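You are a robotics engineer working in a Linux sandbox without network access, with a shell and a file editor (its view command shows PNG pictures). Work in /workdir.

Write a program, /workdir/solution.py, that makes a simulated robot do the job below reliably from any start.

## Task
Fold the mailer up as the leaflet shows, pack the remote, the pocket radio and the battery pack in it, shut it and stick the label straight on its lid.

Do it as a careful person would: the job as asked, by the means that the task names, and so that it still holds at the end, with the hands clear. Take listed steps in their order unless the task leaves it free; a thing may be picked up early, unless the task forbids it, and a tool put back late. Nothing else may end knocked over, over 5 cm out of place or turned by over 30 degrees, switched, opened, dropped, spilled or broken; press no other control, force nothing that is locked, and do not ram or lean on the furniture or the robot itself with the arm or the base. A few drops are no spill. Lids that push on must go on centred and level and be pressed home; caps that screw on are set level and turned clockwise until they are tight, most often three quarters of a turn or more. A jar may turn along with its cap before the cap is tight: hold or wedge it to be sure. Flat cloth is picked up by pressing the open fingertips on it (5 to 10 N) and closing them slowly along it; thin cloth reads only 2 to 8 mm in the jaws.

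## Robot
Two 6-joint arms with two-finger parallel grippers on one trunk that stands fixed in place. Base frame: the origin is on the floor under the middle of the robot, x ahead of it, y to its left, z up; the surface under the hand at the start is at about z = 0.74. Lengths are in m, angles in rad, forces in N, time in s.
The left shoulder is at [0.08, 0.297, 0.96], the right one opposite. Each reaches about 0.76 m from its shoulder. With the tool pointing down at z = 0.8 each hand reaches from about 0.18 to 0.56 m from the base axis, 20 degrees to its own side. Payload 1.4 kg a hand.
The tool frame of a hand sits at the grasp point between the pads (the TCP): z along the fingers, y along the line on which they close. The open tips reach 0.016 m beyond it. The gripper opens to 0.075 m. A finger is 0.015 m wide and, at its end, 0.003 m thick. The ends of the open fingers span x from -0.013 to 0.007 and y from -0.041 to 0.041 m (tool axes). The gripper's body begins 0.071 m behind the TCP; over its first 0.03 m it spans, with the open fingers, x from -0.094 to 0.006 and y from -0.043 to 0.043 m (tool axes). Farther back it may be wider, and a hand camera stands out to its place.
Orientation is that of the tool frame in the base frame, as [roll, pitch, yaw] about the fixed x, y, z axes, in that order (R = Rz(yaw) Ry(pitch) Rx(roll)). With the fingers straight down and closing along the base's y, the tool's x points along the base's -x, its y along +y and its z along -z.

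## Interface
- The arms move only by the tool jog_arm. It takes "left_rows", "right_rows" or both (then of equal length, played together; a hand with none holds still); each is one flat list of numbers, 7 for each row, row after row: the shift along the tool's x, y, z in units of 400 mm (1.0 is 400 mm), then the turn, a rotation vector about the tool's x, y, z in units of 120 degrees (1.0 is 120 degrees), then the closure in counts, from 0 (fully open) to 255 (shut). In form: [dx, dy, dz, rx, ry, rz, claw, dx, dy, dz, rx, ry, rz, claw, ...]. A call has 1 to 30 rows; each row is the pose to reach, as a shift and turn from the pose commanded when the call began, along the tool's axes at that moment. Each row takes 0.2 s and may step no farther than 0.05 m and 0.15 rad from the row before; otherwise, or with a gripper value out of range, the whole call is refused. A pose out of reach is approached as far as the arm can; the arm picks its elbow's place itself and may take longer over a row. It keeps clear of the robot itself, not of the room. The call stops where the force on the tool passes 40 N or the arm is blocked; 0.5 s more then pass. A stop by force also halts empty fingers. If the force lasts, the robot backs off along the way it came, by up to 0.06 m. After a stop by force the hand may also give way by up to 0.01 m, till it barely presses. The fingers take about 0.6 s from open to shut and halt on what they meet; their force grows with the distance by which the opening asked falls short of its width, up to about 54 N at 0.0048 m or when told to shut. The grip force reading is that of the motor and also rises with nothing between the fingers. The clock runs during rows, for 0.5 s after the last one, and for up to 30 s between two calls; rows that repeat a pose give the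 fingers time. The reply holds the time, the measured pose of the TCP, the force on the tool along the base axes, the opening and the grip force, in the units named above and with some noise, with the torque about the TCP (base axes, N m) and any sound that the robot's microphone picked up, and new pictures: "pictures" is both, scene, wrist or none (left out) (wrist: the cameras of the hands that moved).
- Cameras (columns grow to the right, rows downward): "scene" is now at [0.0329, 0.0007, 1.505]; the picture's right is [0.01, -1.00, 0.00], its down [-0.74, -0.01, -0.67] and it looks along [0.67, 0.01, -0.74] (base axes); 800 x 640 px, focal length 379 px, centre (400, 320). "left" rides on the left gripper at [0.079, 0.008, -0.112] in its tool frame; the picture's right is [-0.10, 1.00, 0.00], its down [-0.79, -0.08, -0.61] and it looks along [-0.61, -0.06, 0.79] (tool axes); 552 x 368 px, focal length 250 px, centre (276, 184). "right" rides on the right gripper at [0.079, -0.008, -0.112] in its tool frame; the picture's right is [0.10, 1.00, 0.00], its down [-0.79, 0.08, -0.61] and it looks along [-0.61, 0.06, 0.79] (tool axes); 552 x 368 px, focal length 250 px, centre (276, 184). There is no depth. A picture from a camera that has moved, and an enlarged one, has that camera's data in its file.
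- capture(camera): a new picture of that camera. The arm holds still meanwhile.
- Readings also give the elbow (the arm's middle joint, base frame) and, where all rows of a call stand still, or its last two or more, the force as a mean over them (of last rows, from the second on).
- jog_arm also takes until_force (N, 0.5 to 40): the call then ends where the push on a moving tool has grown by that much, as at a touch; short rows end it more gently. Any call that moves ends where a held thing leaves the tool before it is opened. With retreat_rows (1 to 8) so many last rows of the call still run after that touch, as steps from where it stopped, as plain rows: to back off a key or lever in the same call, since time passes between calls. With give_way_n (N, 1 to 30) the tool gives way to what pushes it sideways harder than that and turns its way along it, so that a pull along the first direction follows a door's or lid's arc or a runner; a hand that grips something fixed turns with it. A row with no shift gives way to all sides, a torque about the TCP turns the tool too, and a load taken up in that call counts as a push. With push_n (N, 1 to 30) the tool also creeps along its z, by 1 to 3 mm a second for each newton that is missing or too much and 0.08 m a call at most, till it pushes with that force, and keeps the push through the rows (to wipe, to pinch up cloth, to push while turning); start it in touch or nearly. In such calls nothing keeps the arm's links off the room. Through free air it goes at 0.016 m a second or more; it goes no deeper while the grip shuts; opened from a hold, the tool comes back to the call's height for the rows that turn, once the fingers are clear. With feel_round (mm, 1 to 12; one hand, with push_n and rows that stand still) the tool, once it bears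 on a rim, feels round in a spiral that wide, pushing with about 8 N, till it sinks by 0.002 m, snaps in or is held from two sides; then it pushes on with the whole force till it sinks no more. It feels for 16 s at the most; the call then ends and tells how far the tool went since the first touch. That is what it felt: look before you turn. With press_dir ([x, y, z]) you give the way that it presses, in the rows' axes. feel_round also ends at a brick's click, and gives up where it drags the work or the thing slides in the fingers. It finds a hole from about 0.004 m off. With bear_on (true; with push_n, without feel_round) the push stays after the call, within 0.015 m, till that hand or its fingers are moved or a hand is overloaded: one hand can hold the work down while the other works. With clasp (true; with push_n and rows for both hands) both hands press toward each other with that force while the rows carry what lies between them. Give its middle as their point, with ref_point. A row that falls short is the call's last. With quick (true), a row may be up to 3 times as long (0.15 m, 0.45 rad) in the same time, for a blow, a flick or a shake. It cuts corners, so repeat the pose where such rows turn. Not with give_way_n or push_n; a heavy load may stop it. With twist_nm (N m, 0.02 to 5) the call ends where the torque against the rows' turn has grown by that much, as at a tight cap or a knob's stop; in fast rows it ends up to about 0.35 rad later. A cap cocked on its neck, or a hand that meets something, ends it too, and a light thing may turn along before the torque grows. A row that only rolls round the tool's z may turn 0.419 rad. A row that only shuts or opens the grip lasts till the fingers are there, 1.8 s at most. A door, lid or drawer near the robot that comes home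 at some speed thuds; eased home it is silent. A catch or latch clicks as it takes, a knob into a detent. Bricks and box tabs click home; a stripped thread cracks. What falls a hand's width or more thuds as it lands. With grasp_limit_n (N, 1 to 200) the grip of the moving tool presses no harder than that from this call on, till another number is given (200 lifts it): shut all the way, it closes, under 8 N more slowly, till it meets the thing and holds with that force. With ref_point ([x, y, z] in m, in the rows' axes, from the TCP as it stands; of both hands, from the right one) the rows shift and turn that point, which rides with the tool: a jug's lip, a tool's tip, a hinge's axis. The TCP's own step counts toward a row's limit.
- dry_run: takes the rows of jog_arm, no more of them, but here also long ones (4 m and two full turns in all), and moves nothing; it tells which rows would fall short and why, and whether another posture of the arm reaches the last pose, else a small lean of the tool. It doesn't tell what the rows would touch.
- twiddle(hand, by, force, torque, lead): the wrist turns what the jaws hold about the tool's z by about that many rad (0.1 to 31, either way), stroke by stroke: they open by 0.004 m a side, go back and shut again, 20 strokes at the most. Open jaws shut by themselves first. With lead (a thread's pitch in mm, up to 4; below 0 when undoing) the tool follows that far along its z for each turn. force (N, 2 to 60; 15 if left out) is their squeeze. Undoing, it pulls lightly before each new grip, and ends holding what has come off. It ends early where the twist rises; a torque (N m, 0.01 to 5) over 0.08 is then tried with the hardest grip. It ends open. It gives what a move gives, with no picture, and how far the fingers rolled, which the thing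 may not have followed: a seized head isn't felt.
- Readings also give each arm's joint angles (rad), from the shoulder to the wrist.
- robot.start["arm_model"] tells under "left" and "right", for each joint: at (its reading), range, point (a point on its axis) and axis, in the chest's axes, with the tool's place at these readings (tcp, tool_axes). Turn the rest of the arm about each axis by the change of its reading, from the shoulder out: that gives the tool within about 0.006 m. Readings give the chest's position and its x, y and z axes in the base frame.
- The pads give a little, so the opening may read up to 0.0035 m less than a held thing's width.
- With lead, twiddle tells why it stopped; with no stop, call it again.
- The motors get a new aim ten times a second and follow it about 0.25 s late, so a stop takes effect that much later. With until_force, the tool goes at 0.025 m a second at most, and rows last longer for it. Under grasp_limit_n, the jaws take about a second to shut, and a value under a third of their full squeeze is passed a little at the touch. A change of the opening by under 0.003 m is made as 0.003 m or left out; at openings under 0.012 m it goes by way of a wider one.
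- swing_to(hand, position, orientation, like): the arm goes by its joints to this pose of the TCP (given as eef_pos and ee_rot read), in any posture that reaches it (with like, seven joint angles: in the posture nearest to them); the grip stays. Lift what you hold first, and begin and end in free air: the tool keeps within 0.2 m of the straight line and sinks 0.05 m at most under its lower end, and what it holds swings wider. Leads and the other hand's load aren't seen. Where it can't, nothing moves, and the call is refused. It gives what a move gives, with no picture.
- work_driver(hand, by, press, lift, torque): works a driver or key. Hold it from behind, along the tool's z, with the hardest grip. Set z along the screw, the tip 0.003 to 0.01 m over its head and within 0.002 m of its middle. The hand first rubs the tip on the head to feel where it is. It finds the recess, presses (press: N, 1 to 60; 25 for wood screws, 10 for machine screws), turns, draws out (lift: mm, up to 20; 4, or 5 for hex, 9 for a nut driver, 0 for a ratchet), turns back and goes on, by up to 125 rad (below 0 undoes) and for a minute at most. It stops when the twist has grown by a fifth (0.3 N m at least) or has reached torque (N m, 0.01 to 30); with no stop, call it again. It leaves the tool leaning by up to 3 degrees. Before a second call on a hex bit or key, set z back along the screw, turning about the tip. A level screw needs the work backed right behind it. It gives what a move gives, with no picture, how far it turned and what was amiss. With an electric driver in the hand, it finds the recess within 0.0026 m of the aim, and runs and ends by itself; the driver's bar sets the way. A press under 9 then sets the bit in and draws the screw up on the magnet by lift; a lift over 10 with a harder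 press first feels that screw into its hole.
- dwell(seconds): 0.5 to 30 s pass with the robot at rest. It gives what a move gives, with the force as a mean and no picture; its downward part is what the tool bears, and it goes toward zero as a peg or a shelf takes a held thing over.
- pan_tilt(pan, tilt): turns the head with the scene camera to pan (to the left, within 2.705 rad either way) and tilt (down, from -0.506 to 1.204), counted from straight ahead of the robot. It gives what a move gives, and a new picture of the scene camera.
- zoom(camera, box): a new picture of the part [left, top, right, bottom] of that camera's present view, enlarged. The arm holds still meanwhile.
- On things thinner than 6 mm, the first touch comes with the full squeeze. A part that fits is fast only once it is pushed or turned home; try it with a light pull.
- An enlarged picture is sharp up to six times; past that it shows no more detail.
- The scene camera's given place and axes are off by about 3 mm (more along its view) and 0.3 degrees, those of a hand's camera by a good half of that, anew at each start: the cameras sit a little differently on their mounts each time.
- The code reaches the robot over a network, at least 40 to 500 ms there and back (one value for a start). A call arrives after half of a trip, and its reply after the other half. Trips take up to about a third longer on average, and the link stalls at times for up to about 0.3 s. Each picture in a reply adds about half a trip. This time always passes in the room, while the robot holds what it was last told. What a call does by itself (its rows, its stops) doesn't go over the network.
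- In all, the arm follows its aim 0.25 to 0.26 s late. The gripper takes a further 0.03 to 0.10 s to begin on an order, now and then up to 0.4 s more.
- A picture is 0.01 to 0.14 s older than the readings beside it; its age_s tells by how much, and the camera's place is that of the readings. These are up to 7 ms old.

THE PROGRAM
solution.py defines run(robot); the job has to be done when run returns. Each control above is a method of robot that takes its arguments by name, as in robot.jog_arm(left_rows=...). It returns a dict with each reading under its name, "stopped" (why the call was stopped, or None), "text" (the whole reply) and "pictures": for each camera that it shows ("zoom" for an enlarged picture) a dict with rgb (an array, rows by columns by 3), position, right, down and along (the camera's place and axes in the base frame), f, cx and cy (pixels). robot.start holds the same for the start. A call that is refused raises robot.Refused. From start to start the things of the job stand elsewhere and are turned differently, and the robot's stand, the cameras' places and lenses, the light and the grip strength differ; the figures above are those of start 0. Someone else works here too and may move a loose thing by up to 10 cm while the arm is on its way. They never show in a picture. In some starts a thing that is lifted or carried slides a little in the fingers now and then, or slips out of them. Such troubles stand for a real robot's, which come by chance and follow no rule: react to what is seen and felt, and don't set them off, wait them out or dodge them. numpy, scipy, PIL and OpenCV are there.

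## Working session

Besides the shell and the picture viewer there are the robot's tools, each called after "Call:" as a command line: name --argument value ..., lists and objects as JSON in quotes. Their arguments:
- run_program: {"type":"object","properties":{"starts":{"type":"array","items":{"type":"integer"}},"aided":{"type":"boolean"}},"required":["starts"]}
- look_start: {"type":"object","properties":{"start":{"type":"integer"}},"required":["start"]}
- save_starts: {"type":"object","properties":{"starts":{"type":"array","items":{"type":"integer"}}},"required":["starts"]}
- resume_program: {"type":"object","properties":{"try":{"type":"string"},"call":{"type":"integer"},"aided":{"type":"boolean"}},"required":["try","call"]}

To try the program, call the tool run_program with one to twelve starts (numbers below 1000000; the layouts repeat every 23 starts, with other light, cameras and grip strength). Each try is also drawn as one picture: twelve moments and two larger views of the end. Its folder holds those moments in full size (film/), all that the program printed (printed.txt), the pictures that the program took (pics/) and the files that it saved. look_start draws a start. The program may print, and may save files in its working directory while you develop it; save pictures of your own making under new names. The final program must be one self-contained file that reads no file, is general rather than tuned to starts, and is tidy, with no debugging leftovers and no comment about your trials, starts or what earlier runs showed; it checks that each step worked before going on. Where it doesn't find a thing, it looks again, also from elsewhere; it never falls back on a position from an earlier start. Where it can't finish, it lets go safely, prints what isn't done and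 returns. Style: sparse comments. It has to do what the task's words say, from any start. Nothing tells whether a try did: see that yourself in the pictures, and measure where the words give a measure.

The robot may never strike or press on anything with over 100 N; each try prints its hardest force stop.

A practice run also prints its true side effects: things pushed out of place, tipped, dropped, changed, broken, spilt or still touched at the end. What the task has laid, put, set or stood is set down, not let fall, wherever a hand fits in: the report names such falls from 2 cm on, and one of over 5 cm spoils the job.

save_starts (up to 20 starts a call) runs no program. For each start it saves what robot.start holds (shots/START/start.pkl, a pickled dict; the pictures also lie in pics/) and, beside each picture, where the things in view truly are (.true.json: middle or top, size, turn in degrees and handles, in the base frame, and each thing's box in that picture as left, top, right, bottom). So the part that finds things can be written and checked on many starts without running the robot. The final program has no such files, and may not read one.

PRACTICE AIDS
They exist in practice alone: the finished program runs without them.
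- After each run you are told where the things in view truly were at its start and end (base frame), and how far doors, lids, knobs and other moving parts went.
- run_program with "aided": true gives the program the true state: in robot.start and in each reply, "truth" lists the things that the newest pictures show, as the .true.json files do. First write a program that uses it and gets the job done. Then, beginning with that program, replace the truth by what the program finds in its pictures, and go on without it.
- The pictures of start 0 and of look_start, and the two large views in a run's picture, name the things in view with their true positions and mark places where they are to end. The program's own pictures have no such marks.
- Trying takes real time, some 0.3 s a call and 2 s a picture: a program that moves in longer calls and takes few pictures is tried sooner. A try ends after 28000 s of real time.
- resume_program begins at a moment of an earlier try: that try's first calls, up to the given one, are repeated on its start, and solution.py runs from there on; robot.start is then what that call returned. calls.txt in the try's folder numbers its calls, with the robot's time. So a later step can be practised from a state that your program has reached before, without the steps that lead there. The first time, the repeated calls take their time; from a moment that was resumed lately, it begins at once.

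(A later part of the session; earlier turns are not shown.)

```bash
cd /workdir && cat src/k_run.py src/x_dev.py; cat tmp/full.py; cat tmp/st.sh; cat tmp/lib.py; cat tmp/fall.sh; nproc
```

```text
# ---------------------------------------------------------------- the job
def first_that_suits(job, places, suits):
    """The first of these places for the mailer that passes the test, or else the last."""
    B = job.B
    try:
        for job.B in places:
            if suits(job):
                break
        return job.B
    finally:
        job.B = B


def passes_feeder(job):
    """Whether the right hand has room to get at the side and the back ear."""
    arm = job.right
    under = [side_pose(job, arm, (260, 0, 16), 58, 0, *place) for place in ((-15, 12), (-25, 20), (-35, 28))]
    balls = arm.balls(arm.joints_for(np.array(under + [job.tool((130, 108, 21), 190, 42, 135)]), arm.chain.at)[0], 0)
    room = (gap_to_blocks(balls, [job.things['feeder']]) - np.maximum(ROOM, 0)).min(1)
    return room[:3].max() > 0.012 and room[3] > 0.004


def label_fits(job):
    try:
        return bool(label_grip(job, job.places['label']))
    except Trouble:
        return False


def turn_for_label(job):
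    places = [job.stations['home'] @ pose(rot([0, 0, rad(a)])) for a in (0, 15, 30, -15, 42, -30, 0)]
    job.stations['last'] = first_that_suits(job, places, label_fits)
    carry(job, job.left, job.stations['last'])


def make_room(job):
    """Choose where to work, move away what lies there, and slide the blank there."""
    work = work_place(job)
    aside = first_that_suits(job, [station(job, y) for y in np.arange(work[1, 3], 0.24, 0.02)], passes_feeder)
    home = station(job, max(0.05, work[1, 3] - 0.05))
    job.stations = {'work': work, 'aside': aside, 'home': home}
    blank = np.vstack([FLAT[0][::3], inner_points({})[::2]])
    left_hand = np.array([(-185, 210, 0), (-220, 212, 0), (-260, 215, 0), (-270, -20, 0), (-295, -20, 0)]) / 1000
    box = blank[(abs(blank[:, 0]) < 0.17) & (abs(blank[:, 1]) < 0.1)]
    route = slide_route(job, work)
    busy = [balls_at(B, blank, min(0.022, 0.008 * k)) for k, B in enumerate(route)]
    busy += [balls_at(work, left_hand, vec(28, 38, 48, 32, 32) / 1000), balls_at(aside, box, 0.025), balls_at(home, box, 0.025)]
    print('places', work[:2, 3], aside[:2, 3], home[:2, 3])
    clear_away(job, np.vstack(busy))
    slide_blank(job, work)


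def steps(job):
    """What is to be done, where, the hand that holds the box meanwhile, the action, and the least angles that it must leave."""
    left, right = job.bot.arms

    def side(arm, place):
        letter = side_of(job, arm)[1]
        ears = [(f'fold a {arm.hand} ear in', place, other(job, arm), (fold_ear, arm, kind), {kind + letter: 62}) for kind in ('fear', 'bear')]
        return ears + [(f'raise the {arm.hand} side', place, other(job, arm), (crease_side, arm), {'outer' + letter: 35, 'top' + letter: 25})]
    return [
        ('find the things', None, None, (Job.get_ready,), {}),
        ('lay the mailer straight', None, None, (make_room,), {}),
        ('crease the front wall', 'work', None, (crease_front,), {'front': 15}),
        ('crease the back wall', 'work', None, (raise_back,), {'back': 30}),
        ('raise the front wall', 'work', None, (raise_front, left), {'front': 62}),
        ('raise the back wall', 'work', None, (overfold_back,), {'back': 85}),
        ('lean the lid back', 'work', right, (lean_back, left, 'back', 66, 1), {}),
        *side(left, 'work'),
        *side(right, 'aside'),
        ('stand the back wall up', 'home', left, (stand_up, right, 'back', 101, 82, 0), {}),
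        ('lock the right side', 'home', left, (latch_side, right), {'outerR': 85}),
        ('lock the left side', 'home', right, (latch_side, left), {'outerL': 85}),
        ('open the lid wide', 'home', right, (lean_back, left, 'lid', -50, 4), {}),
        *[('pack the ' + name, 'home', None, (pack, name), {}) for name in PACKING],
        ('stand the lid up', 'home', right, (stand_up, left, 'lid', 22, 0, 2), {'lid': -8}),
        ('fold the left wing', 'home', right, (fold_wing, left), {'wingL': 78}),
        ('fold the tuck flap', 'home', left, (fold_flap, right), {}),
        ('fold the right wing', 'home', left, (fold_wing, right), {'wingR': 78}),
        ('turn the box for the label', None, left, (turn_for_label,), {}),
        ('shut the lid', 'last', None, (shut_lid, left), {'lid': 86}),
        ('stick the label on', None, None, (stick_label,), {})]


def bring(job, place, holder):
    """See that the mailer is at its place and held as it should be."""
    if holder:
        hold_with(job, holder)
    if place and holder:
        carry(job, holder, job.stations[place])
    elif place and not near_to(job.B, job.stations[place], 0.04, 7):
        if job.angles['front'] < 55:
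            slide_blank(job, job.stations[place])
        elif job.angles['lid'] < 30:
            carry(job, job.left if job.B[1, 3] > 0 else job.right, job.stations[place])
    hold_with(job, holder)


def withdraw(job):
    """Let go, draw the hands back along their fingers and park them."""
    job.holder = None
    for arm in job.bot.arms:
        if apart(arm.now, rest_pose(arm))[0] > 0.05:
            job.bot.move({arm: arm.now})
            job.bot.grip({arm: claw_for(arm.gap + 0.016)}, grasp_limit_n=200)
            job.bot.move({arm: arm.true(arm.joints_for(shifted(arm.now, -0.06 * arm.now[:3, 2]), arm.q)[0])}, speed=0.08)
    job.free_view()


def insist(job, what, place, holder, action, least):
    """Do a step until a look shows that it has worked."""
    lack, lost = np.inf, False
    for _ in range(5):
        try:
            if lost:
                withdraw(job)
                if job.B is not None and action[0] is not Job.get_ready:
                    job.look(**{n: job.angles[n] for n in least})
            lost = True
            bring(job, place, holder)
            action[0](job, *action[1:])
            lack, lost = max([a - job.angles[n] for n, a in least.items()], default=0), False
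            if lack <= 0:
                return
            print(f'{what}: {lack:.0f} degrees short')
        except (Trouble, job.bot.robot.Refused) as trouble:
            print(f'{what}: {trouble}')
    if lost or lack > 8:
        raise Trouble(what)


def run(robot):
    job = Job(robot)
    todo = steps(job)
    try:
        while todo:
            insist(job, *todo[0])
            del todo[0]
    except Trouble:
        print('Not done: ' + ', '.join(step[0] for step in todo))
    try:
        withdraw(job)
    except (Trouble, robot.Refused) as trouble:
        print(f'The hands are not parked: {trouble}')


import pickle as _pickle, base64 as _b64, zlib as _zlib, time as _time, traceback as _tb
from PIL import Image as _Image
np.set_printoptions(precision=4, suppress=True, linewidth=200)
def save(name, obj):
    _pickle.dump(obj, open(name + '.pkl', 'wb'))
def savepic(name, pic):
    _Image.fromarray(pic['rgb'] if isinstance(pic, dict) else pic).save(name + '.png')
def _plain(o):
    return {k: v for k, v in o.__dict__.items() if k not in ('robot', 'bot', 'left', 'right', 'arms', 'chain', 'reply', 'head', 'holder', 'rgb', 'tints')}
def _state(job):
    bot = job.bot
    return dict(job=_plain(job), holder=job.holder and job.holder.hand, bot=_plain(bot), arms=[_plain(a) for a in bot.arms], chains=[a.chain.__dict__ for a in bot.arms],
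                head=_plain(bot.head), calls=bot.calls)
def checkpoint(job, name):
    save(f'ck_{name}', _state(job))
    print('CHECKPOINT', name, 'call', job.bot.calls, 'clock', _log[-1]['clock'] if _log else 0, 'real %.0f' % (_time.time() - _t0), flush=True)
def restore(robot, d=None):
    d = d or _pickle.loads(_zlib.decompress(_b64.b64decode(STATE)))
    def make(cls, dd):
        o = cls.__new__(cls); o.__dict__.update(dd); return o
    job = make(Job, d['job']); bot = job.bot = make(Robot, d['bot']); bot.robot = robot
    bot.arms = tuple(make(Arm, a) for a in d['arms']); bot.left, bot.right = job.left, job.right = bot.arms
    for a, c in zip(bot.arms, d['chains']): a.chain = make(Chain, c)
    bot.head = make(View, d['head']); bot.reply = robot and robot.start
    job.holder = d.get('holder') and getattr(job, d['holder'])
    return job
NAMES = {'front wall': 'front', 'back wall': 'back', 'lid': 'lid', 'tuck flap': 'flap'}
for _s, _S in (('left', 'L'), ('right', 'R')):
    for _a, _b in (('front ear', 'fear'), ('back ear', 'bear'), ('lid wing', 'wing'), ('outer wall', 'outer'), ('wall top', 'top'), ('inner wall', 'inner')): NAMES[_s + ' ' + _a] = _b + _S
def truth(reply):
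    return {t['name'].replace('mailer ', '').replace('pocket ', ''): t for t in reply.get('truth') or []}
def angles_of(reply):
    return {NAMES[n]: t['now'] for n, t in truth(reply).items() if n in NAMES and 'now' in t}
_t0, _log, _shots, _said = _time.time(), [], [], {}
_call = Robot.call
def _logged(self, name, **args):
    r = _call(self, name, **args)
    if 'left_eef_pos' in r:
        _log.append(dict(n=self.calls, name=name, clock=r.get('clock'), truth=r.get('truth'), stopped=r['stopped'], text=r['text'][-200:],
                         **{a.hand: dict(q=a.q, order=a.order, aim_q=a.aim_q, F=a.force, gap=a.gap, grip=r[a.hand + '_gripper_force']) for a in self.arms}))
    return r
Robot.call = _logged
def news(reply):
    """the true angles that changed since they were last printed"""
    out = {n: round(a) for n, a in angles_of(reply).items() if abs(a - _said.get(n, 0)) > 2.5}
    _said.update(out)
    return ' '.join(f'{n}={a}' for n, a in out.items())
def _box(reply):
    m = truth(reply).get('mailer')
    return '(%.0f %.0f %.0f%s)' % (m['centre'][0] * 1e3, m['centre'][1] * 1e3, m['yaw'], ' t%d' % m['tilt'] if m['tilt'] else '') if m else ''
def _f(v):
    return '[' + ' '.join('%.0f' % x for x in v) + ']'
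def say(job, a, tag, point=(0, 0, TIP)):
    r = job.bot.reply; at = lambda T: _f(apply(inv(job.B) @ T, point) * 1e3)
    print(job.bot.calls, tag, a.hand[0], at(a.now), 'aim', at(a.aim), 'F', _f(a.force @ job.B[:3, :3]), _box(r), news(r))
def _shot(im, name):
    out = np.zeros((288, 360, 3), np.uint8); h = round(360 * im.shape[0] / im.shape[1])
    out[:h] = cv2.resize(im, (360, h), interpolation=cv2.INTER_AREA)[:288]
    cv2.putText(out, name, (4, 18), 0, 0.55, (255, 255, 0), 2)
    _shots.append(out)
    k = (len(_shots) - 1) // 16
    S = _shots[16 * k:]; S = S + [0 * out] * (-len(S) % 4)
    cv2.imwrite(f'sheet{k}.jpg', np.vstack([np.hstack(S[i:i + 4]) for i in range(0, len(S), 4)])[..., ::-1])
def _keep(job, view, **more):
    cv2.imwrite(f'v{job.bot.calls}.png', view.rgb[..., ::-1])
    save(f'v{job.bot.calls}', dict(view=_plain(view), truth=job.bot.reply.get('truth'), state=_state(job), **more))
def audit(job, view, prior, spread, x, expected, share, clear, attempt):
    r = job.bot.reply; m = truth(r).get('mailer'); true = angles_of(r); est = dict(zip(FOLDS, np.degrees(x[3:])))
    err = _f([(x[0] - m['centre'][0]) * 1e3, (x[1] - m['centre'][1]) * 1e3, wrap(np.degrees(x[2]) - m['yaw'], 360)]) if m else ''
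    bad = ' '.join(f'{n}:{est[n]:.0f}/{true.get(n, np.nan):.0f}' for n in FOLDS if n in expected or abs(est[n] - true.get(n, est[n])) > 6)
    print(job.bot.calls, f'LOOK{len(_shots)} try {attempt} share {share:.2f}', '' if clear else 'unclear', 'at', _f([x[0] * 1e3, x[1] * 1e3, np.degrees(x[2])]), 'moved', _f((x - prior)[:3] * [1e3, 1e3, 57.3]), 'err', err, bad, '|', news(r))
    im = view.rgb.copy()
    for T, plate in zip(panel_frames(flat_pose(*x[:3]), est).values(), PLATES):
        cv2.polylines(im, [view.project(apply(T, plate[1::2])).round().astype(np.int32)], True, (0, 255, 0), 1)
    _shot(im, f'{len(_shots)} @{job.bot.calls} ' + ' '.join(expected)); _keep(job, view, prior=prior, spread=spread, x=x, expected=expected)
def audit_thing(job, view, name, F, slid=None):
    t = truth(job.bot.reply).get(name); im = view.rgb.copy()
    if F is not None:
        cv2.polylines(im, [view.project(apply(F, block_corners(SIZES[name])[:4])).round().astype(np.int32)], True, (0, 255, 0), 1)
    print(job.bot.calls, f'THING{len(_shots)}', name, None if F is None else _f([*F[:2, 3] * 1e3, np.degrees(yaw_of(F))]), 'true', t and (_f([*np.array(t['centre']) * 1e3, t['yaw'], t['tilt']])), '' if slid is None else 'slid %.0f' % (slid * 1e3))
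    _shot(im, f'{len(_shots)} @{job.bot.calls} {name}'); _keep(job, view, name=name, F=F)
def peek(job, name, p=(0, 50, 60), s=0.2):
    v = job.bot.overview(apply(job.B, [vec(*p) / 1000 + s * vec(a, b, 0) for a in (-1, 1) for b in (-1, 1)]), 0.0)
    _shot(v.rgb, f'{len(_shots)} @{job.bot.calls} {name}'); _keep(job, v)
    print(job.bot.calls, f'PEEK{len(_shots) - 1}', name, _box(job.bot.reply), news(job.bot.reply))
def lab(job, tag, F=None):
    peek(job, tag, (20, 0, 75) if F is None else apply(inv(job.B), F[:3, 3]) * 1000, 0.11); t = truth(job.bot.reply).get('label', {})
    print('   label', [t.get(k) for k in ('centre', 'yaw', 'tilt', 'foot_top_z')], job.right.gap)
def explain(job, name, arm, option, room, slack, balls, states, skip, avoid):
    names = ['table', 'stand'] + [n for n in job.things if n not in skip] + [n for n in PANELS if n not in skip for _ in range(1 + n.startswith('wing'))]
    worst = []
    for k, state in enumerate(states or [None] * len(balls)):
        for n, b in zip(names, blocks(job, state, skip)):
            g = gap_to_blocks(balls[k], [b]) - ROOM; worst.append((g.min(), n, k, g.argmin()))
    if avoid is not None:
        g = gap_to_balls(balls, avoid) - 0.012; k, i = np.unravel_index(g.argmin(), g.shape); worst.append((g.min(), 'arm', k, i))
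    seen = {}
    for g, n, k, i in sorted(worst):
        if g < 0.002 and n not in seen: seen[n] = '%s:%.0f@%d/%s' % (n, g * 1e3, k, 'arm%d' % i if i < 10 else 'body%d' % (i - 10) if i < 10 + len(BODY_BALLS) else 'fin%d' % ((i - 10 - len(BODY_BALLS)) % len(FINGER_BALLS)))
    print('  choose', name, arm.hand[0], [round(float(o), 3) for o in option], 'room %.0f slack %.2f' % (room * 1e3, slack), *list(seen.values())[:4])
_print, _brief = print, []
def dev_run(robot, first=0, last=99, job=None, quiet=False):
    global print
    if quiet:
        _out = open('log.txt', 'w')
        def print(*a, **k):
            _print(*a, file=_out, flush=True)
            if isinstance(a[0], str) and a[0].startswith(('GAVE', 'CRASH', 'ALL DONE')): _print(*a)
    job = job or (restore(robot) if first else Job(robot))
    try:
        for k, step in list(enumerate(steps(job)))[first:last]:
            print(f'== STEP {k} {step[0]}')
            insist(job, *step)
            checkpoint(job, k + 1)
        if last >= len(steps(job)): withdraw(job); print('ALL DONE')
    except Trouble as t:
        print('GAVE UP', t, [f'{f.name}:{f.lineno}' for f in _tb.extract_tb(t.__traceback__)][1:])
    except Exception:
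        print('CRASH', _tb.format_exc()[-900:])
    finally:
        save('log', _log)
    return job
def run(robot):
    dev_run(robot, quiet=True)
#!/bin/bash
# st.sh run first [last]
f=/workdir/runs/$1/log.txt; [ -f $f ] || f=/workdir/runs/$1/printed.txt
awk -v a=$2 -v b=${3:-$2} '/^== STEP/{p=($3>=a && $3<=b)} p' $f | grep -v CHECKPOINT | sed -E -e 's/([0-9]\.[0-9]{3})[0-9]+/\1/g' -e 's/  +/ /g' -e 's/ try 0//' -e 's/(the readings are.*|the commanded pose is now.*)//' | cut -c1-${W:-160}
import glob,pickle,sys,time
exec(''.join(open(f).read() for f in sorted(glob.glob('/workdir/src/[a-w]_*.py'))))
np.set_printoptions(precision=4,suppress=True,linewidth=170)
def mk(cls,d):
    o=cls.__new__(cls); o.__dict__.update(d); return o
def sheet(ims,cols,size,name='/workdir/tmp/v.png'):
    S=[cv2.resize(np.ascontiguousarray(i),size,interpolation=cv2.INTER_AREA) for i in ims]; S=[s if s.ndim==3 else np.dstack([s]*3) for s in S]; S+=[0*S[0]]*(-len(S)%cols)
    cv2.imwrite(name,np.vstack([np.hstack(S[i:i+cols]) for i in range(0,len(S),cols)])[...,::-1])
exec(open('/workdir/src/x_dev.py').read())
def load(run,k):
    return restore(None,pickle.load(open(f'/workdir/runs/{run}/ck_{k}.pkl','rb')))
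def logof(run):
    return {e['n']:e for e in pickle.load(open(f'/workdir/runs/{run}/log.pkl','rb'))}
def bname(i):
    return 'arm%d' % i if i < 10 else 'body%d' % (i - 10) if i < 10 + len(BODY_BALLS) else 'fin%d' % ((i - 10 - len(BODY_BALLS)) % len(FINGER_BALLS))
def pairs(A,B,n=4):
    d=np.linalg.norm(A[:,None,:3]-B[None,:,:3],axis=2)-A[:,None,3]-B[None,:,3]
    return ' '.join('%s-%s:%.0f'%(bname(i),bname(j),d[i,j]*1e3) for i,j in zip(*np.unravel_index(np.argsort(d,axis=None)[:n],d.shape)))
#!/bin/bash
# dry-run all layouts into /tmp/fake/N.txt
mkdir -p /tmp/fake; for s in ${@:-0 1 2 3 4 5 6 7 8 9 10 11}; do echo $s; done | xargs -P2 -I{} sh -c 'OMP_NUM_THREADS=1 OPENBLAS_NUM_THREADS=1 python3 /workdir/tmp/fake2.py {} > /tmp/fake/{}.txt 2>&1'
for s in ${@:-0 1 2 3 4 5 6 7 8 9 10 11}; do echo "#### $s"; awk '/^== STEP/{st=$3} /places|SET|DREW|GAVE|CRASH|Error|FAKE|sim time|go |room -(0*[89]|[1-9][0-9])|arms -|things -|stand -[1-9][0-9]|joint [01] /{print st":"$0}' /tmp/fake/$s.txt | cut -c1-150; done
2
```

```bash
cd /workdir && ls runs | tail -30; W=190 tmp/st.sh 052_start3 24 25 | head -60; echo; W=190 tmp/st.sh 052_start6 25 25 | head -26
```

```text
048_start10
048_start11
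048_start2
048_start3
048_start4
048_start5
048_start6
048_start7
048_start8
048_start9
049_start5
050_start5
051_start0
051_start11
051_start2
051_start5
051_start6
051_start8
052_start0
052_start1
052_start10
052_start11
052_start2
052_start3
052_start4
052_start5
052_start6
052_start7
052_start8
052_start9
== STEP 24 turn the box for the label
 choose the label r [0.0, -1.0, 40.0, 48.0] room 22 slack 0.28
== STEP 25 shut the lid
384 LOOK60 share 0.93 at [388 51 -91] moved [-1 -1 -1] err [-2 1 0] | 
 choose the lid l [30.0, 0.0] room 35 slack 0.27
386 tuck 0 60 0.032 want [ 0. 50. 212.] l [-1 47 206] aim [-4 47 203] F [4 7 5] (390 50 -91) flap=50 lid=8
387 tuck 0 78 0.037 want [ 0. 47. 201.] l [-1 42 199] aim [-5 45 192] F [-3 -4 1] (390 50 -91) flap=58 lid=11
388 tuck 2 96 0.037 want [ 0. 42. 188.] l [-2 31 191] aim [-5 40 178] F [1 4 6] (390 50 -91) flap=69 lid=16
389 tuck 6 112 0.037 want [ 0. 36. 175.] l [-2 17 179] aim [-4 35 162] F [-1 1 9] (390 50 -91) flap=79 lid=23
390 tuck 14 122 0.035 want [ -0. 24. 163.] l [-1 1 150] aim [-4 17 143] F [1 -1 4] (413 47 -90) flap=66 lid=45 wingR=88
391 tuck 26 122 0.038 want [ 0. 6. 150.] l [-0 -12 138] aim [-7 -8 133] F [1 2 2] (413 47 -90) flap=59 lid=52
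392 tuck 38 122 0.038 want [ 0. -9. 135.] l [0 -20 128] aim [-9 -19 123] F [3 6 2] (413 47 -90) lid=58
393 tuck 48 122 0.038 want [ -0. -18. 120.] l [-1 -26 113] aim [-11 -25 109] F [2 2 3] (413 47 -90) lid=66
394 tuck 56 122 0.040 want [ -0. -24. 107.] l [-1 -30 101] aim [-11 -28 97] F [4 4 2] (413 47 -90) lid=72
395 tuck 62 122 0.040 want [ 0. -28. 98.] l [-3 -33 92] aim [-11 -29 89] F [0 -1 3] (414 48 -91) lid=76
396 tuck 68 120 0.040 want [ -0. -31. 88.] l [-3 -35 80] aim [-9 -29 80] F [0 -0 3] (414 48 -91) lid=82
397 PEEK61 in (414 48 -91) 
398 shut 72 0.060 l [-5 -58 74] aim [-11 -63 66] F [2 3 1] (414 48 -91) flap=48
399 shut 80 0.072 l [-6 -67 61] aim [-14 -75 52] F [-1 -1 -1] (414 48 -91) lid=86
400 shut 88 0.072 l [-4 -63 60] aim [-17 -81 41] F [-2 -4 7] (419 45 -90) flap=38
401 shut 91 0.072 l [-2 -62 58] aim [-29 -94 24] F [-2 -1 15] (420 44 -90) flap=29
402 waited l [-2 -61 58] aim [-29 -94 24] F [-3 -5 15] (422 44 -90) 
404 LOOK62 share 0.91 unclear at [420 45 -90] moved [31 -6 0] err [-2 2 -0] lid:63/61 flap:90/38 | flap=38 lid=61
406 LOOK63 try 1 share 0.92 unclear at [431 65 -92] moved [43 15 -2] err [-2 0 -0] lid:54/nan flap:90/41 | flap=41
shut the lid: 32 degrees short
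 choose the lid l [38.0, 0.0] room 32 slack 0.36
408 tuck 0 60 0.036 want [ 0. 48. 212.] l [-3 44 199] aim [-4 46 201] F [0 -4 -1] (433 65 -92) lid=54
409 tuck 0 78 0.040 want [ 0. 45. 201.] l [-4 41 187] aim [-4 44 193] F [1 -2 -0] (433 65 -92) 
410 tuck 2 96 0.040 want [ 0. 40. 187.] l [-3 37 182] aim [-2 39 185] F [3 12 2] (433 65 -92) 
411 tuck 6 112 0.040 want [ 0. 34. 174.] l [-0 28 167] aim [-1 30 171] F [1 8 2] (433 65 -92) 
412 tuck 14 122 0.038 want [ 0. 23. 162.] l [-1 9 150] aim [-1 12 154] F [1 3 -0] (433 65 -92) 
413 tuck 26 122 0.038 want [ -0. 5. 149.] l [-3 -9 136] aim [-3 -9 136] F [0 5 1] (433 65 -92) 
414 tuck 38 122 0.040 want [ -0. -9. 133.] l [-3 -19 120] aim [-4 -20 119] F [1 5 1] (433 65 -92) lid=66
415 tuck 48 122 0.040 want [ 0. -19. 119.] l [-3 -26 105] aim [-4 -26 104] F [1 4 0] (433 65 -92) lid=75
416 tuck 56 122 0.044 want [ 0. -25. 106.] l [-3 -30 94] aim [-3 -29 93] F [-0 3 1] (433 65 -92) lid=82
417 tuck 62 122 0.044 want [ 0. -28. 97.] l [-1 -30 87] aim [-2 -30 85] F [-0 3 2] (433 65 -92) lid=87
418 tuck 68 120 0.044 want [ 0. -31. 87.] l [6 -23 88] aim [-2 -30 77] F [-1 -1 4] (438 59 -92) 
419 PEEK64 in (438 59 -92) 
420 shut 72 0.060 l [-4 -64 68] aim [-10 -66 63] F [1 -0 0] (438 59 -92) flap=44
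421 shut 80 0.071 l [-6 -69 60] aim [-13 -79 48] F [-4 -6 5] (438 59 -92) 
422 shut 88 0.071 l [-0 -62 60] aim [-15 -84 36] F [-2 -4 8] (445 54 -91) flap=41
423 shut 91 0.071 l [-2 -61 59] aim [-26 -98 18] F [-3 -7 17] (445 54 -91) flap=35
424 waited l [-2 -61 59] aim [-26 -98 18] F [-2 -6 15] (446 54 -91) 
426 LOOK65 share 0.88 unclear at [444 54 -91] moved [13 -11 1] err [-2 0 -0] lid:63/61 flap:90/43 | flap=43 lid=61
428 LOOK66 try 1 share 0.32 unclear at [516 139 -70] moved [85 74 22] err [36 -102 -0] lid:90/52 flap:90/38 | flap=38 lid=52
429 LOOK67 try 2 share 0.95 unclear at [479 242 -70] moved [48 177 22] err [-1 1 -0] lid:52/52 flap:34/38 | 
shut the lid: 34 degrees short
 choose the lid l [46.0, 0.0] room 29 slack 0.30
431 tuck 0 60 0.038 want [ -0. 47. 211.] l [-4 44 195] aim [-5 45 200] F [1 6 2] (480 241 -70) 
432 tuck 0 78 0.042 want [ -0. 45. 200.] l [-3 42 191] aim [-4 43 195] F [-0 2 0] (480 241 -70) 
433 tuck 2 96 0.042 want [ -0. 40. 187.] l [-2 35 179] aim [-3 37 185] F [0 7 1] (480 241 -70) 
434 tuck 6 112 0.042 want [ -0. 34. 174.] l [0 27 166] aim [-1 29 170] F [1 5 0] (480 241 -70) 
435 tuck 14 122 0.039 want [ -0. 22. 161.] l [-1 10 149] aim [-2 12 154] F [-0 3 -0] (480 241 -70) 
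436 tuck 26 122 0.039 want [ 0. 5. 149.] l [-3 -8 134] aim [-5 -9 136] F [0 5 1] (480 241 -70) lid=57
437 tuck 38 122 0.042 want [ -0. -10. 133.] l [-5 -18 120] aim [-8 -20 119] F [-0 3 2] (480 241 -70) lid=67
438 tuck 48 122 0.042 want [ -0. -19. 118.] l [-5 -24 107] aim [-9 -26 105] F [1 4 0] (480 241 -70) lid=75
439 tuck 56 122 0.045 want [ -0. -25. 106.] l [-4 -28 95] aim [-8 -30 93] F [-0 1 1] (480 241 -70) lid=82
440 tuck 62 122 0.045 want [ -0. -28. 96.] l [-4 -29 88] aim [-7 -31 85] F [0 4 1] (480 241 -70) lid=87
441 tuck 68 120 0.045 want [ -0. -31. 86.] l [1 -23 89] aim [-5 -32 77] F [-2 -4 5] (480 241 -70) 
442 PEEK68 in (480 241 -70) 

== STEP 25 shut the lid
510 LOOK72 share 0.93 at [415 55 -88] moved [-0 -0 -0] err [-3 1 0] | 
 choose the lid l [30.0, 0.0] room 36 slack 0.30
512 tuck 0 60 0.030 want [ -0. 51. 212.] l [-0 46 208] aim [-4 48 202] F [1 3 2] (418 54 -88) flap=60 lid=4
513 tuck 0 78 0.035 want [ -0. 48. 202.] l [-1 43 198] aim [-6 47 190] F [2 2 4] (418 54 -88) flap=77
514 tuck 2 96 0.035 want [ -0. 43. 188.] l [-2 36 190] aim [-6 42 177] F [-2 -10 0] (418 54 -88) flap=86 lid=9
515 tuck 6 112 0.036 want [ 0. 37. 175.] l [-1 23 176] aim [-5 34 162] F [1 4 7] (418 54 -88) flap=101 lid=16
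516 tuck 14 122 0.033 want [ 0. 25. 163.] l [-1 4 160] aim [-6 17 146] F [1 0 8] (418 54 -88) flap=106 lid=27
517 tuck 26 122 0.034 want [ 0. 7. 151.] l [-2 -15 142] aim [-9 -8 130] F [-0 -0 5] (418 54 -88) lid=39
518 tuck 38 122 0.036 want [ -0. -8. 135.] l [-3 -26 128] aim [-12 -20 118] F [2 1 4] (418 54 -88) lid=48
519 tuck 48 122 0.037 want [ -0. -18. 121.] l [-4 -30 114] aim [-12 -26 108] F [0 1 2] (423 56 -88) flap=102 lid=57
520 tuck 56 122 0.036 want [ -0. -24. 108.] l [-4 -34 105] aim [-12 -29 96] F [0 -0 5] (424 56 -88) lid=62
521 tuck 62 122 0.039 want [ -0. -27. 98.] l [-5 -32 91] aim [-10 -30 87] F [0 -0 3] (440 58 -88) flap=76 lid=72
522 tuck 68 120 0.039 want [ 0. -31. 89.] l [-6 -35 78] aim [-7 -30 79] F [-1 -2 4] (440 58 -88) lid=78
523 PEEK73 in (440 58 -88) 
524 shut 72 0.060 l [-6 -55 76] aim [-12 -62 66] F [1 4 1] (440 58 -89) flap=61
525 shut 80 0.071 l [-8 -67 60] aim [-15 -75 51] F [-1 -2 2] (439 58 -88) lid=86
526 shut 88 0.071 l [-8 -68 58] aim [-18 -81 40] F [-3 -6 8] (439 58 -88) flap=47
527 shut 91 0.071 l [-8 -68 56] aim [-31 -95 22] F [-3 -6 18] (439 58 -88) flap=39
528 waited l [-8 -69 56] aim [-31 -95 22] F [-3 -5 16] (440 57 -88) 
530 LOOK74 share 0.87 unclear at [437 58 -88] moved [22 3 -1] err [-4 1 -0] lid:70/59 flap:90/49 topR:85/78 | flap=49 lid=59
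532 LOOK75 try 1 share 0.06 unclear at [509 109 -86] moved [94 54 2] err [47 -173 -29] lid:67/44 flap:90/50 | lid=44
533 LOOK76 try 2 share 0.94 at [460 283 -57] moved [44 229 31] err [-2 1 -0] lid:44/44 flap:50/50 | 
shut the lid: 42 degrees short
 choose the lid l [30.0, 0.0] room 34 slack 0.37
535 tuck 0 60 0.035 want [ -0. 48. 212.] l [-4 45 198] aim [-4 45 203] F [-1 -5 -1] (462 282 -57) 
```

```bash
cd /workdir && for r in runs/047* runs/050*; do echo $r; grep -hE "tuck|shut |waited|choose the lid" $r/printed.txt $r/log.txt 2>/dev/null | cut -c1-190 | tail -22; done
```

```text
runs/047_start5
  choose the lid right [30, 0] room 16 slack 0.28
312 tuck 0 60 0.0378 r [  3.6  43.9 206.3] aim [  6.2  42.6 197.8] F [-3.2  4.3  4.9] (0.404, -0.002, -92.0, 0) {'flap': 63, 'lid': 6, 'wingR': 91, 'wingL': 87, 'topR': 82, 'back': 90, 'topL
313 tuck 0 75 0.0408 r [  4.1  34.7 190.9] aim [ 11.6  35.7 175.6] F [ 2.2 -3.   3.8] (0.404, -0.002, -92.0, 0) {'flap': 82, 'lid': 10, 'wingR': 91, 'wingL': 87, 'topR': 82, 'back': 90, 'top
314 tuck 0 90 0.044 r [  5.2  24.  174.5] aim [ 15.7  30.9 156.8] F [-1.3 -2.   5.9] (0.404, -0.002, -92.0, 0) {'flap': 98, 'lid': 17, 'wingR': 91, 'wingL': 87, 'topR': 82, 'back': 90, 'topL
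315 tuck 0 105 0.044 r [  5.4  19.9 161.8] aim [ 16.3  30.5 145.5] F [-4.4  4.8  6.9] (0.404, -0.002, -92.0, 0) {'flap': 114, 'lid': 22, 'wingR': 91, 'wingL': 87, 'topR': 82, 'back': 90, 'to
316 tuck 5 116 0.0413 r [  6.6   4.8 147.2] aim [ 17.2  15.9 133.9] F [-1.6  0.2  4.7] (0.406, -0.003, -92.0, 0) {'flap': 115, 'lid': 29, 'wingR': 91, 'wingL': 87, 'topR': 82, 'back': 91, 'f
317 tuck 20 116 0.0416 r [  5.4 -12.1 133.8] aim [ 20.8 -20.7 117.7] F [-3.1  2.   5.7] (0.406, -0.003, -92.0, 0) {'flap': 114, 'lid': 40, 'wingR': 91, 'wingL': 87, 'topR': 82, 'front': 89, 
318 tuck 35 116 0.0418 r [  6.6 -25.9 115.3] aim [ 24.6 -36.7  98.8] F [-2.4  2.2  3.6] (0.406, -0.003, -92.0, 0) {'flap': 112, 'lid': 53, 'wingR': 91, 'front': 89, 'topR': 82, 'wingL': 88, 
319 tuck 50 116 0.0451 r [  8.2 -33.6 101.7] aim [ 27.3 -46.2  76.5] F [-1.3  0.4  8.8] (0.409, -0.006, -92.0, 0) {'flap': 103, 'lid': 62, 'front': 89, 'wingR': 91, 'topR': 82, 'wingL': 88, 
320 tuck 62 116 0.0491 r [  1.3 -25.5  97. ] aim [ 28.8 -48.5  57.5] F [ 2.2 -1.5 13.3] (0.421, 0.0, -91.0, 0) {'flap': 102, 'lid': 62, 'front': 91, 'wingR': 91, 'topR': 82, 'wingL': 88, 'in
321 tuck 70 114 0.0497 r [ 14.  -33.2  60.5] aim [ 29.4 -48.3  45. ] F [-2.2  1.3  0.4] (0.423, -0.011, -90.0, 0) {'flap': 93, 'front': 90, 'lid': 86, 'wingR': 91, 'topR': 83, 'innerR': 97, 
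323 shut 72 0.0599 r [ 11.  -62.4  63.2] aim [ 12.6 -62.2  64. ] F [ 0.9  0.1 -2. ] (0.409, -0.011, -91.0, 0) {'flap': 93, 'front': 89, 'lid': 86, 'wingR': 91, 'topR': 83, 'innerR': 97, 'fea
324 shut 80 0.0721 r [ 10.6 -67.8  56.4] aim [ 16.  -75.2  48.8] F [ 0.9 -0.8  4.1] (0.409, -0.011, -91.0, 0) {'flap': 91, 'front': 89, 'lid': 89, 'wingR': 91, 'fearL': 90, 'topR': 83, 'inne
325 shut 88 0.0718 r [  7.4 -66.1  53.4] aim [ 19.2 -80.8  36.8] F [ 3.  -4.   8.4] (0.412, -0.009, -91.0, 0) {'front': 89, 'flap': 88, 'lid': 92, 'fearL': 90, 'wingR': 91, 'topR': 83, 'inne
326 shut 91 0.0721 r [  5.8 -65.9  52.1] aim [ 32.9 -94.   18.2] F [ 2.1 -2.5 12.3] (0.413, -0.007, -91.0, 0) {'front': 89, 'flap': 88, 'lid': 92, 'fearL': 90, 'wingR': 91, 'topR': 83, 'inne
327 waited r [  5.7 -65.8  52.1] aim [ 32.9 -94.   18.2] F [ 2.7 -3.6 15.6] (0.413, -0.007, -91.0, 0) {'front': 89, 'flap': 88, 'lid': 92, 'fearL': 90, 'wingR': 91, 'topR': 83, 'innerR': 97,
CHECKPOINT shut call 331 clock None
runs/050_start5
342 LOOK 5 shut {'topR': 83, 'outerR': 90, 'lid': 92, 'front': 89, 'topL': 86, 'innerL': 93, 'outerL': 90}
shut [[0.598, -0.294, 0.829], -108.0, 0, [0.815, 0.844]] None None 0.0003 [-0.3 -0.1  0.1] [274.4 149.9  91.5]
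   TRUE ([0.415, -0.006, 0.741], -91.0, 0) {'lid': 91.5, 'right wall top': 82.6, 'front wall': 89.4, 'tuck flap': 88.1, 'right lid wing': 90.6, 'right inner wall': 96.7, 'right front ear': 8
   TRUE ([0.415, -0.006, 0.741], -91.0, 0) {'lid': 91.5, 'right wall top': 82.6, 'tuck flap': 88.1, 'front wall': 89.4, 'right lid wing': 90.6, 'right inner wall': 96.7, 'right front ear': 8
   TRUE ([0.415, -0.006, 0.741], -91.0, 0) {'lid': 91.5, 'front wall': 89.4, 'tuck flap': 88.1, 'right wall top': 82.6, 'right lid wing': 90.6, 'right front ear': 89.6, 'right inner wall': 9
   TRUE ([0.413, -0.007, 0.741], -91.0, 0) {'front wall': 89.4, 'tuck flap': 88.1, 'lid': 91.5, 'right wall top': 82.6, 'right front ear': 89.6, 'right lid wing': 90.6, 'right inner wall': 9
   TRUE ([0.415, -0.006, 0.741], -91.0, 0) {'front wall': 89.4, 'tuck flap': 88.1, 'lid': 91.5, 'right front ear': 89.6, 'right wall top': 82.6, 'right lid wing': 90.6, 'right inner wall': 9
```

```bash
cd /workdir && grep -c click runs/047_start5/printed.txt; grep -n -i "click\|heard" runs/047_start5/printed.txt | cut -c1-120; for s in 3 5 9 10 0; do echo "#### $s"; W=170 tmp/st.sh 052_start$s 5 5 | head -16; done
```

```text
0
#### 3
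== STEP 5 raise the back wall
 choose the lid l [0.0, 58.0, -30.0] room 1 slack 0.09 wingL:1@1/fin12
 choose a place to hold the mailer r [195.0, -10.0, 180.0, 35.0, 0.0] room 8 slack 0.70
113 hold r [204 -14 4] aim [219 -44 -27] F [-5 0 22] (409 -4 -93) 
114 over 136.712 l [-57 -78 141] aim [-58 -83 139] F [-1 1 1] (380 -1 -85) lid=7 wingR=-5
115 down 161.060 l [-36 -57 47] aim [-34 -20 0] F [-5 -8 15] (380 -1 -85) lid=33 back=141 wingL=6 front=50 bearR=-8 bearL=-8
116 pressed 9 162 l [-36 -58 45] aim [-34 -18 -2] F [-1 -4 14] (381 -1 -85) back=144 front=45 bearR=-16 bearL=-16
117 pressed 6 162 l [-37 -57 45] aim [-29 -7 8] F [-3 -6 10] (381 -1 -85) bearR=-19 bearL=-19
118 pressed 4 161 l [-34 -47 44] aim [-26 -2 13] F [-1 -3 10] (384 -1 -86) lid=30
119 pressed 4 161 l [-34 -47 44] aim [-26 -2 13] F [-2 -3 8] (384 -1 -86) 
120 pressed 4 161 l [-34 -47 44] aim [-26 -2 13] F [-2 -3 9] (384 -1 -86) 
121 pressed 4 161 l [-34 -47 44] aim [-26 -2 13] F [-1 -3 9] (384 -1 -86) 
124 LOOK18 share 0.95 at [389 -1 -88] moved [-19 2 5] err [-1 1 -1] back:89/nan bearL:-9/nan bearR:-9/-9 | bearR=-9 lid=14
#### 5
== STEP 5 raise the back wall
 choose the lid l [0.0, 58.0, -90.0] room 1 slack 0.14 wingL:1@1/fin12
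 choose a place to hold the mailer r [205.0, 10.0, 180.0, 35.0, 0.0] room 21 slack 0.51
109 hold r [207 7 3] aim [225 -28 -30] F [0 -3 18] (398 -7 -89) 
110 over 137.209 l [-56 -79 139] aim [-57 -81 138] F [1 4 -1] (398 -7 -89) lid=7
111 down 166.910 l [-37 -50 32] aim [-35 -11 -2] F [-4 -7 9] (398 -7 -89) lid=53 wingL=6 front=5 bearR=-7 back=140
112 pressed 8 167 l [-34 -46 31] aim [-34 -8 -2] F [0 -2 8] (398 -7 -89) flap=-5
113 pressed 5 164 l [-29 -36 34] aim [-28 -0 8] F [-1 -1 6] (399 -7 -89) 
114 pressed 4 164 l [-29 -36 34] aim [-27 2 12] F [0 -4 4] (399 -7 -89) 
115 pressed 4 164 l [-29 -36 34] aim [-27 2 12] F [-0 -4 5] (399 -7 -89) 
116 pressed 4 164 l [-29 -35 34] aim [-27 2 12] F [-1 -4 5] (399 -7 -89) 
117 pressed 4 164 l [-29 -35 35] aim [-27 2 12] F [-0 -3 5] (399 -7 -89) 
120 LOOK17 share 0.44 unclear at [369 -7 -90] moved [-33 0 -2] err [-36 0 -0] back:96/nan lid:8/32 bearL:-16/-1 wingL:0/7 bearR:-15/-1 | bearR=-1 flap=-1 lid=32
123 LOOK18 try 1 share 0.73 at [408 -6 -90] moved [7 1 -2] err [3 1 -0] back:113/nan bearL:-11/nan bearR:-11/nan wingR:7/-1 | 
#### 9
== STEP 5 raise the back wall
 choose the lid l [8.0, 65.0, -30.0] room -2 slack 0.23 wingL:-2@1/fin12 flap:1@4/fin6
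 choose a place to hold the mailer r [205.0, 10.0, 180.0, 35.0, 0.0] room 12 slack 0.55
146 hold r [209 8 4] aim [229 -23 -39] F [-1 -5 18] (446 -13 -91) 
147 over 136.154 l [-69 -71 136] aim [-57 -83 137] F [-4 5 2] (443 -14 -91 t9) topR=4 bearR=-3 lid=12 wingR=-7
 ! 148 jog_arm ['stopped in row 3 (right hand): the force on the tool passed its limit at 40 N (
raise the back wall: a hand met something
157 LOOK23 share 0.08 unclear at [389 14 -84] moved [-56 21 8] err [59 49 -28] front:67/78 back:3/nan wingL:7/14 | topR=0
158 LOOK24 try 1 share 0.23 unclear at [354 -20 -63] moved [-91 -14 29] err [24 15 -7] front:63/78 back:10/nan | 
159 LOOK25 try 2 share 0.67 at [328 -30 -56] moved [-117 -24 35] err [-2 5 -0] back:62/nan | 
162 clamped 0.002 r [23 -62 6] aim [20 -64 10] F [0 1 3] (331 -34 -57) front=90 back=61 lid=1
164 LOOK26 share 0.60 at [329 -29 -56] moved [2 1 -0] err [-2 5 1] | 
165 LOOK27 try 1 share 0.51 at [330 -29 -56] moved [2 1 -0] err [-1 5 1] | 
166 LOOK28 try 2 share 0.51 at [329 -30 -56] moved [2 0 -0] err [-2 4 1] front:71/90 | 
raise the back wall: the mailer is not seen as it should be
171 LOOK29 share 0.74 at [331 -27 -56] moved [4 3 -0] err [-2 5 -0] back:59/nan | front=79
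#### 10
== STEP 5 raise the back wall
 choose the lid l [0.0, 58.0, -120.0] room 1 slack 0.05 wingL:1@1/fin12
 choose a place to hold the mailer r [195.0, -10.0, 165.0, 42.0, 0.0] room 11 slack 0.78
114 hold r [197 -11 4] aim [222 -51 -32] F [0 -4 23] (404 3 -91) 
115 over 137.571 l [-56 -79 138] aim [-57 -81 137] F [-0 4 -1] (404 3 -91) lid=7
116 down 153.633 l [-32 -43 59] aim [-37 -10 -5] F [-6 -9 16] (404 3 -91) lid=24 front=77 wingL=1 bearR=-8 back=141
117 pressed 12 161 l [-32 -47 44] aim [-43 -15 -17] F [-1 -1 14] (404 3 -91) lid=33 front=38 wingL=8 back=145 bearR=-19
118 pressed 9 161 l [-33 -46 43] aim [-38 -9 -9] F [-3 -5 11] (404 3 -91) bearR=-22
119 pressed 7 160 l [-31 -41 44] aim [-33 -3 0] F [-3 -6 9] (404 3 -91) 
120 pressed 5 158 l [-27 -30 43] aim [-29 2 8] F [-2 -2 8] (404 3 -91) 
121 pressed 4 157 l [-24 -25 43] aim [-28 3 10] F [-1 -3 7] (404 3 -91) 
122 pressed 4 157 l [-24 -25 43] aim [-28 3 10] F [-2 -2 7] (404 3 -91) 
125 LOOK20 share 0.94 at [400 -2 -91] moved [1 0 0] err [-5 -5 0] back:90/nan bearL:-11/-10 bearR:-11/-10 | bearR=-10 lid=16 bearL=-10
#### 0
== STEP 5 raise the back wall
143 clamped 0.002 l [-18 -62 10] aim [-20 -64 10] F [0 -1 0] (419 38 -98) front=90
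145 LOOK20 share 0.88 at [419 40 -98] moved [2 -0 -0] err [0 2 -0] | 
147 carried l [-22 -65 7] aim [-55 -98 -24] F [-5 1 18] (394 34 -90) 
148 LOOK21 share 0.89 at [394 36 -90] moved [4 6 0] err [0 2 0] | 
153 LOOK22 share 0.90 at [394 31 -90] moved [-1 -5 -0] err [1 2 0] | 
 choose the lid l [0.0, 58.0, -90.0] room -1 slack 0.28 wingL:-1@2/fin12 flap:-0@4/fin6
 choose a place to hold the mailer r [195.0, -10.0, 165.0, 42.0, 0.0] room 1 slack 0.82 feeder:1@0/fin15
156 hold r [205 -20 4] aim [226 -48 -35] F [1 -3 21] (394 29 -90) 
157 over 136.670 l [-55 -78 141] aim [-58 -82 139] F [-1 4 1] (394 30 -90) lid=7
158 down 161.283 l [-37 -55 46] aim [-35 -15 4] F [-6 -11 14] (394 30 -90) lid=38 front=43 wingL=7 back=140
159 pressed 8 162 l [-38 -55 45] aim [-35 -13 2] F [-3 -3 11] (394 30 -90) 
160 pressed 6 161 l [-37 -51 46] aim [-30 -5 9] F [-3 -3 9] (394 30 -90) 
161 pressed 4 160 l [-35 -44 45] aim [-27 1 14] F [-2 -2 8] (396 29 -90) bearR=-12
162 pressed 4 160 l [-35 -44 45] aim [-27 1 14] F [-2 -2 9] (396 29 -90) 
163 pressed 4 160 l [-35 -44 45] aim [-27 1 14] F [-3 -3 7] (396 29 -90) 
```

```bash
cd /workdir && for s in 7 3; do echo "#### $s"; W=170 tmp/st.sh 052_start$s 2 2 | head -44; done; cat tmp/a3.py
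```

```text
#### 7
== STEP 2 crease the front wall
83 down [ 33.453 -139.460 -0.210] r [29 -102 7] aim [29 -102 4] F [-1 0 4] (395 4 -91) 
84 touch [ 41.532 -130.330 -0.364] r [37 -93 7] aim [48 -84 4] F [-4 -1 3] (395 4 -91) 
85 touch [ 49.694 -120.445 -0.186] r [46 -83 7] aim [53 -79 4] F [-2 -0 3] (403 2 -89) 
86 pressed [ 51.591 -135.972 -3.582] r [47 -98 -1] aim [91 -145 -31] F [0 1 19] (404 2 -89) 
87 squeezed 0.067 [ 52.710 -133.717 -3.215] r [48 -100 -0] aim [91 -145 -31] F [1 -1 19] (404 2 -89) 
88 lifted 0.058 0.0 [ 53.987 -119.499 16.741] r [49 -91 10] aim [77 -114 -20] F [1 -2 17] (406 2 -89) 
89 lifted 0.058 0.0 [ 55.044 -112.450 29.337] r [49 -86 16] aim [69 -94 -20] F [1 -2 16] (406 2 -89) 
90 lifted 0.057 0.1 [ 55.356 -103.474 39.822] r [50 -81 22] aim [64 -75 -28] F [0 -3 15] (406 2 -89) 
91 waited 0.057 r [49 -81 22] aim [64 -75 -28] F [0 -2 15] (406 2 -89) 
95 LOOK17 share 0.89 at [401 -3 -89] moved [6 -2 1] err [-4 -5 -0] front:1/0 | 
crease the front wall: 14 degrees short
100 down [ 32.578 -139.299 -0.038] r [29 -102 7] aim [29 -103 4] F [-1 1 3] (405 2 -89) 
101 touch [ 44.542 -122.674 -0.886] r [41 -86 7] aim [48 -84 4] F [0 -1 7] (411 1 -88) 
102 pressed [ 44.587 -135.905 -3.434] r [40 -99 -0] aim [85 -147 -33] F [0 1 17] (412 1 -88) 
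103 squeezed 0.066 [ 45.074 -134.534 -3.001 ] r [40 -101 -0] aim [85 -147 -32] F [0 1 18] (413 1 -88) 
104 lifted 0.058 0.0 [ 47.704 -117.982 15.840] r [42 -89 9] aim [70 -115 -21] F [2 -2 16] (413 1 -88) 
105 lifted 0.058 0.3 [ 48.81 -110.938 28.226] r [43 -85 16] aim [63 -94 -21] F [1 -2 15] (413 1 -88) 
106 lifted 0.057 0.0 [ 48.507 -101.806 38.087 ] r [42 -79 20] aim [58 -75 -29] F [2 -5 17] (413 1 -88) 
107 waited 0.057 r [43 -79 20] aim [58 -75 -29] F [-0 0 16] (413 1 -88) 
111 LOOK18 share 0.88 at [411 -4 -88] moved [8 -1 1] err [-3 -5 -0] front:1/0 | 
crease the front wall: 14 degrees short
116 down [ 32.792 -140.098 -0.556] r [29 -103 6] aim [29 -102 4] F [-1 -0 4] (414 1 -88) 
117 touch [ 44.281 -128.776 -0.518] r [40 -92 7] aim [47 -84 5] F [-1 -4 3] (414 1 -88) 
118 touch [ 52.231 -119.724 -0.432] r [48 -83 7] aim [52 -79 5] F [1 -3 4] (423 0 -87) 
119 pressed [ 51.854 -136.274 -4.143] r [47 -99 -1] aim [89 -149 -33] F [0 1 19] (425 0 -87) 
120 squeezed 0.067 [ 52.363 -132.616 -3.762] r [48 -99 -1] aim [89 -149 -33] F [0 -1 18] (425 0 -87) 
121 lifted 0.057 0.1 [ 55.185 -119.571 16.907] r [50 -91 10] aim [76 -115 -22] F [2 -4 17] (426 0 -87) 
122 waited 0.057 r [50 -91 10] aim [76 -115 -22] F [-0 -1 17] (426 0 -87) 
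126 LOOK19 share 0.88 at [422 -6 -87] moved [5 -2 1] err [-4 -6 0] front:1/0 | 
crease the front wall: 14 degrees short
130 down [ 32.309 -140.866 -0.478] r [28 -104 6] aim [29 -103 4] F [0 -0 4] (426 0 -87) 
131 touch [ 46.016 -126.334 -0.386 ] r [42 -89 7] aim [47 -84 5] F [-2 -0 3] (428 -1 -87) 
132 pressed [ 45.508 -134.554 -3.940] r [41 -97 -1] aim [82 -151 -34] F [-1 4 15] (431 -1 -86) 
133 squeezed 0.067 [ 45.880 -131.805 -3.583] r [41 -98 -1] aim [82 -151 -34] F [0 -0 17] (432 -1 -86) 
134 lifted 0.056 0.1 [ 47.919 -116.778 15.130] r [42 -89 9] aim [69 -116 -23] F [0 -1 17] (433 -1 -86) 
135 waited 0.056 r [42 -89 9] aim [69 -116 -23] F [-0 -1 16] (433 -1 -86) 
139 LOOK20 share 0.88 at [429 -7 -86] moved [7 -1 1] err [-4 -6 -0] front:1/0 | 
crease the front wall: 14 degrees short
144 down [ 31.834 -139.763 -0.368] r [28 -103 7] aim [29 -103 4] F [0 0 4] (433 -1 -86) 
145 touch [ 42.922 -128.757 -0.821] r [39 -92 6] aim [47 -83 5] F [-2 -3 4] (433 -1 -86) 
146 touch [ 50.494 -118.179 -0.569] r [46 -81 7] aim [52 -78 5] F [-1 0 1] (443 -2 -85) 
147 pressed [ 49.441 -136.019 -4.871] r [45 -98 -2] aim [84 -153 -35] F [0 3 18] (445 -2 -85) 
148 squeezed 0.067 [ 49.945 -132.315 -3.996] r [45 -99 -1] aim [84 -153 -35] F [-1 1 19] (446 -2 -85) 
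#### 3
== STEP 2 crease the front wall
69 down [ 33.304 -136.557 0.825] r [29 -100 8] aim [29 -102 4] F [0 -1 3] (395 -3 -92) 
70 touch [ 43.808 -123.409 0.398] r [40 -86 8] aim [48 -84 4] F [-1 0 4] (400 -5 -91) 
71 pressed [ 45.943 -132.914 -1.713] r [41 -96 1] aim [83 -140 -33] F [-1 5 19] (404 -5 -90) 
72 squeezed 0.066 [ 45.192 -130.268 -1.059] r [40 -97 2] aim [83 -140 -33] F [2 -1 20] (404 -5 -90) 
73 lifted 0.060 16.7 [ 45.984 -121.686 20.366] r [41 -92 13] aim [69 -109 -23] F [1 -3 18] (404 -5 -90) front=20
74 lifted 0.059 16.8 [ 46.197 -114.643 32.884] r [41 -88 19] aim [62 -88 -25] F [1 -4 17] (404 -5 -90) front=33
75 lifted 0.059 16.0 [ 46.138 -104.825 44.835] r [41 -82 25] aim [57 -70 -34] F [2 -6 17] (404 -5 -90) front=46
76 waited 0.059 r [41 -82 25] aim [57 -70 -34] F [0 -2 18] (404 -5 -90) 
80 LOOK14 share 0.90 at [404 -5 -90] moved [5 -2 1] err [-1 0 -0] front:22/23 | front=23
exec(open('/workdir/tmp/lib.py').read())
import os,re
rows=[]
for d in sorted(glob.glob('/workdir/runs/05[12]_*')):
    run=os.path.basename(d); L=logof(run); job=load(run,2); a=job.right
    txt=open(d+('/log.txt' if run.startswith('052') else '/printed.txt')).read()
    for m in re.finditer(r'^(\d+) pressed \[',txt,re.M):
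        n=int(m.group(1)); out=[]
        for k in (n-1,n,n+1,n+2):
            e=L[k]; r=e['right']; t=truth(e)['mailer']; B=flat_pose(*t['centre'][:2],rad(t['yaw']))
            T=inv(B)@a.true(r['q']); s=np.sign(T[1,1])
            near=apply(T,[0.0065,-s*r['gap']/2,TIP])*1e3; far=apply(T,[0.0065,s*r['gap']/2,TIP])*1e3
            out.append((near,far,r['gap']*1e3,r['grip']))
        f0=angles_of(L[n-1])['front']; f=angles_of(L[n+2])['front']
        y0=out[0][0][1]
        rows.append((f-f0>12,'%-12s f0 %2.0f f %2.0f | y0 %.0f z0 %.1f | '%(run,f0,f,y0,out[0][0][2])+' | '.join('dy %4.1f zn %4.1f zf %4.1f g %.1f F %2.0f'%(o[0][1]-y0,o[0][2]-out[0][0][2],o[1][2]-out[0][0][2],o[2],o[3]) for o in out[1:3])+' | g %.1f F %.0f'%out[3][2:]))
for ok,r in sorted(rows): print(int(ok),r)
```

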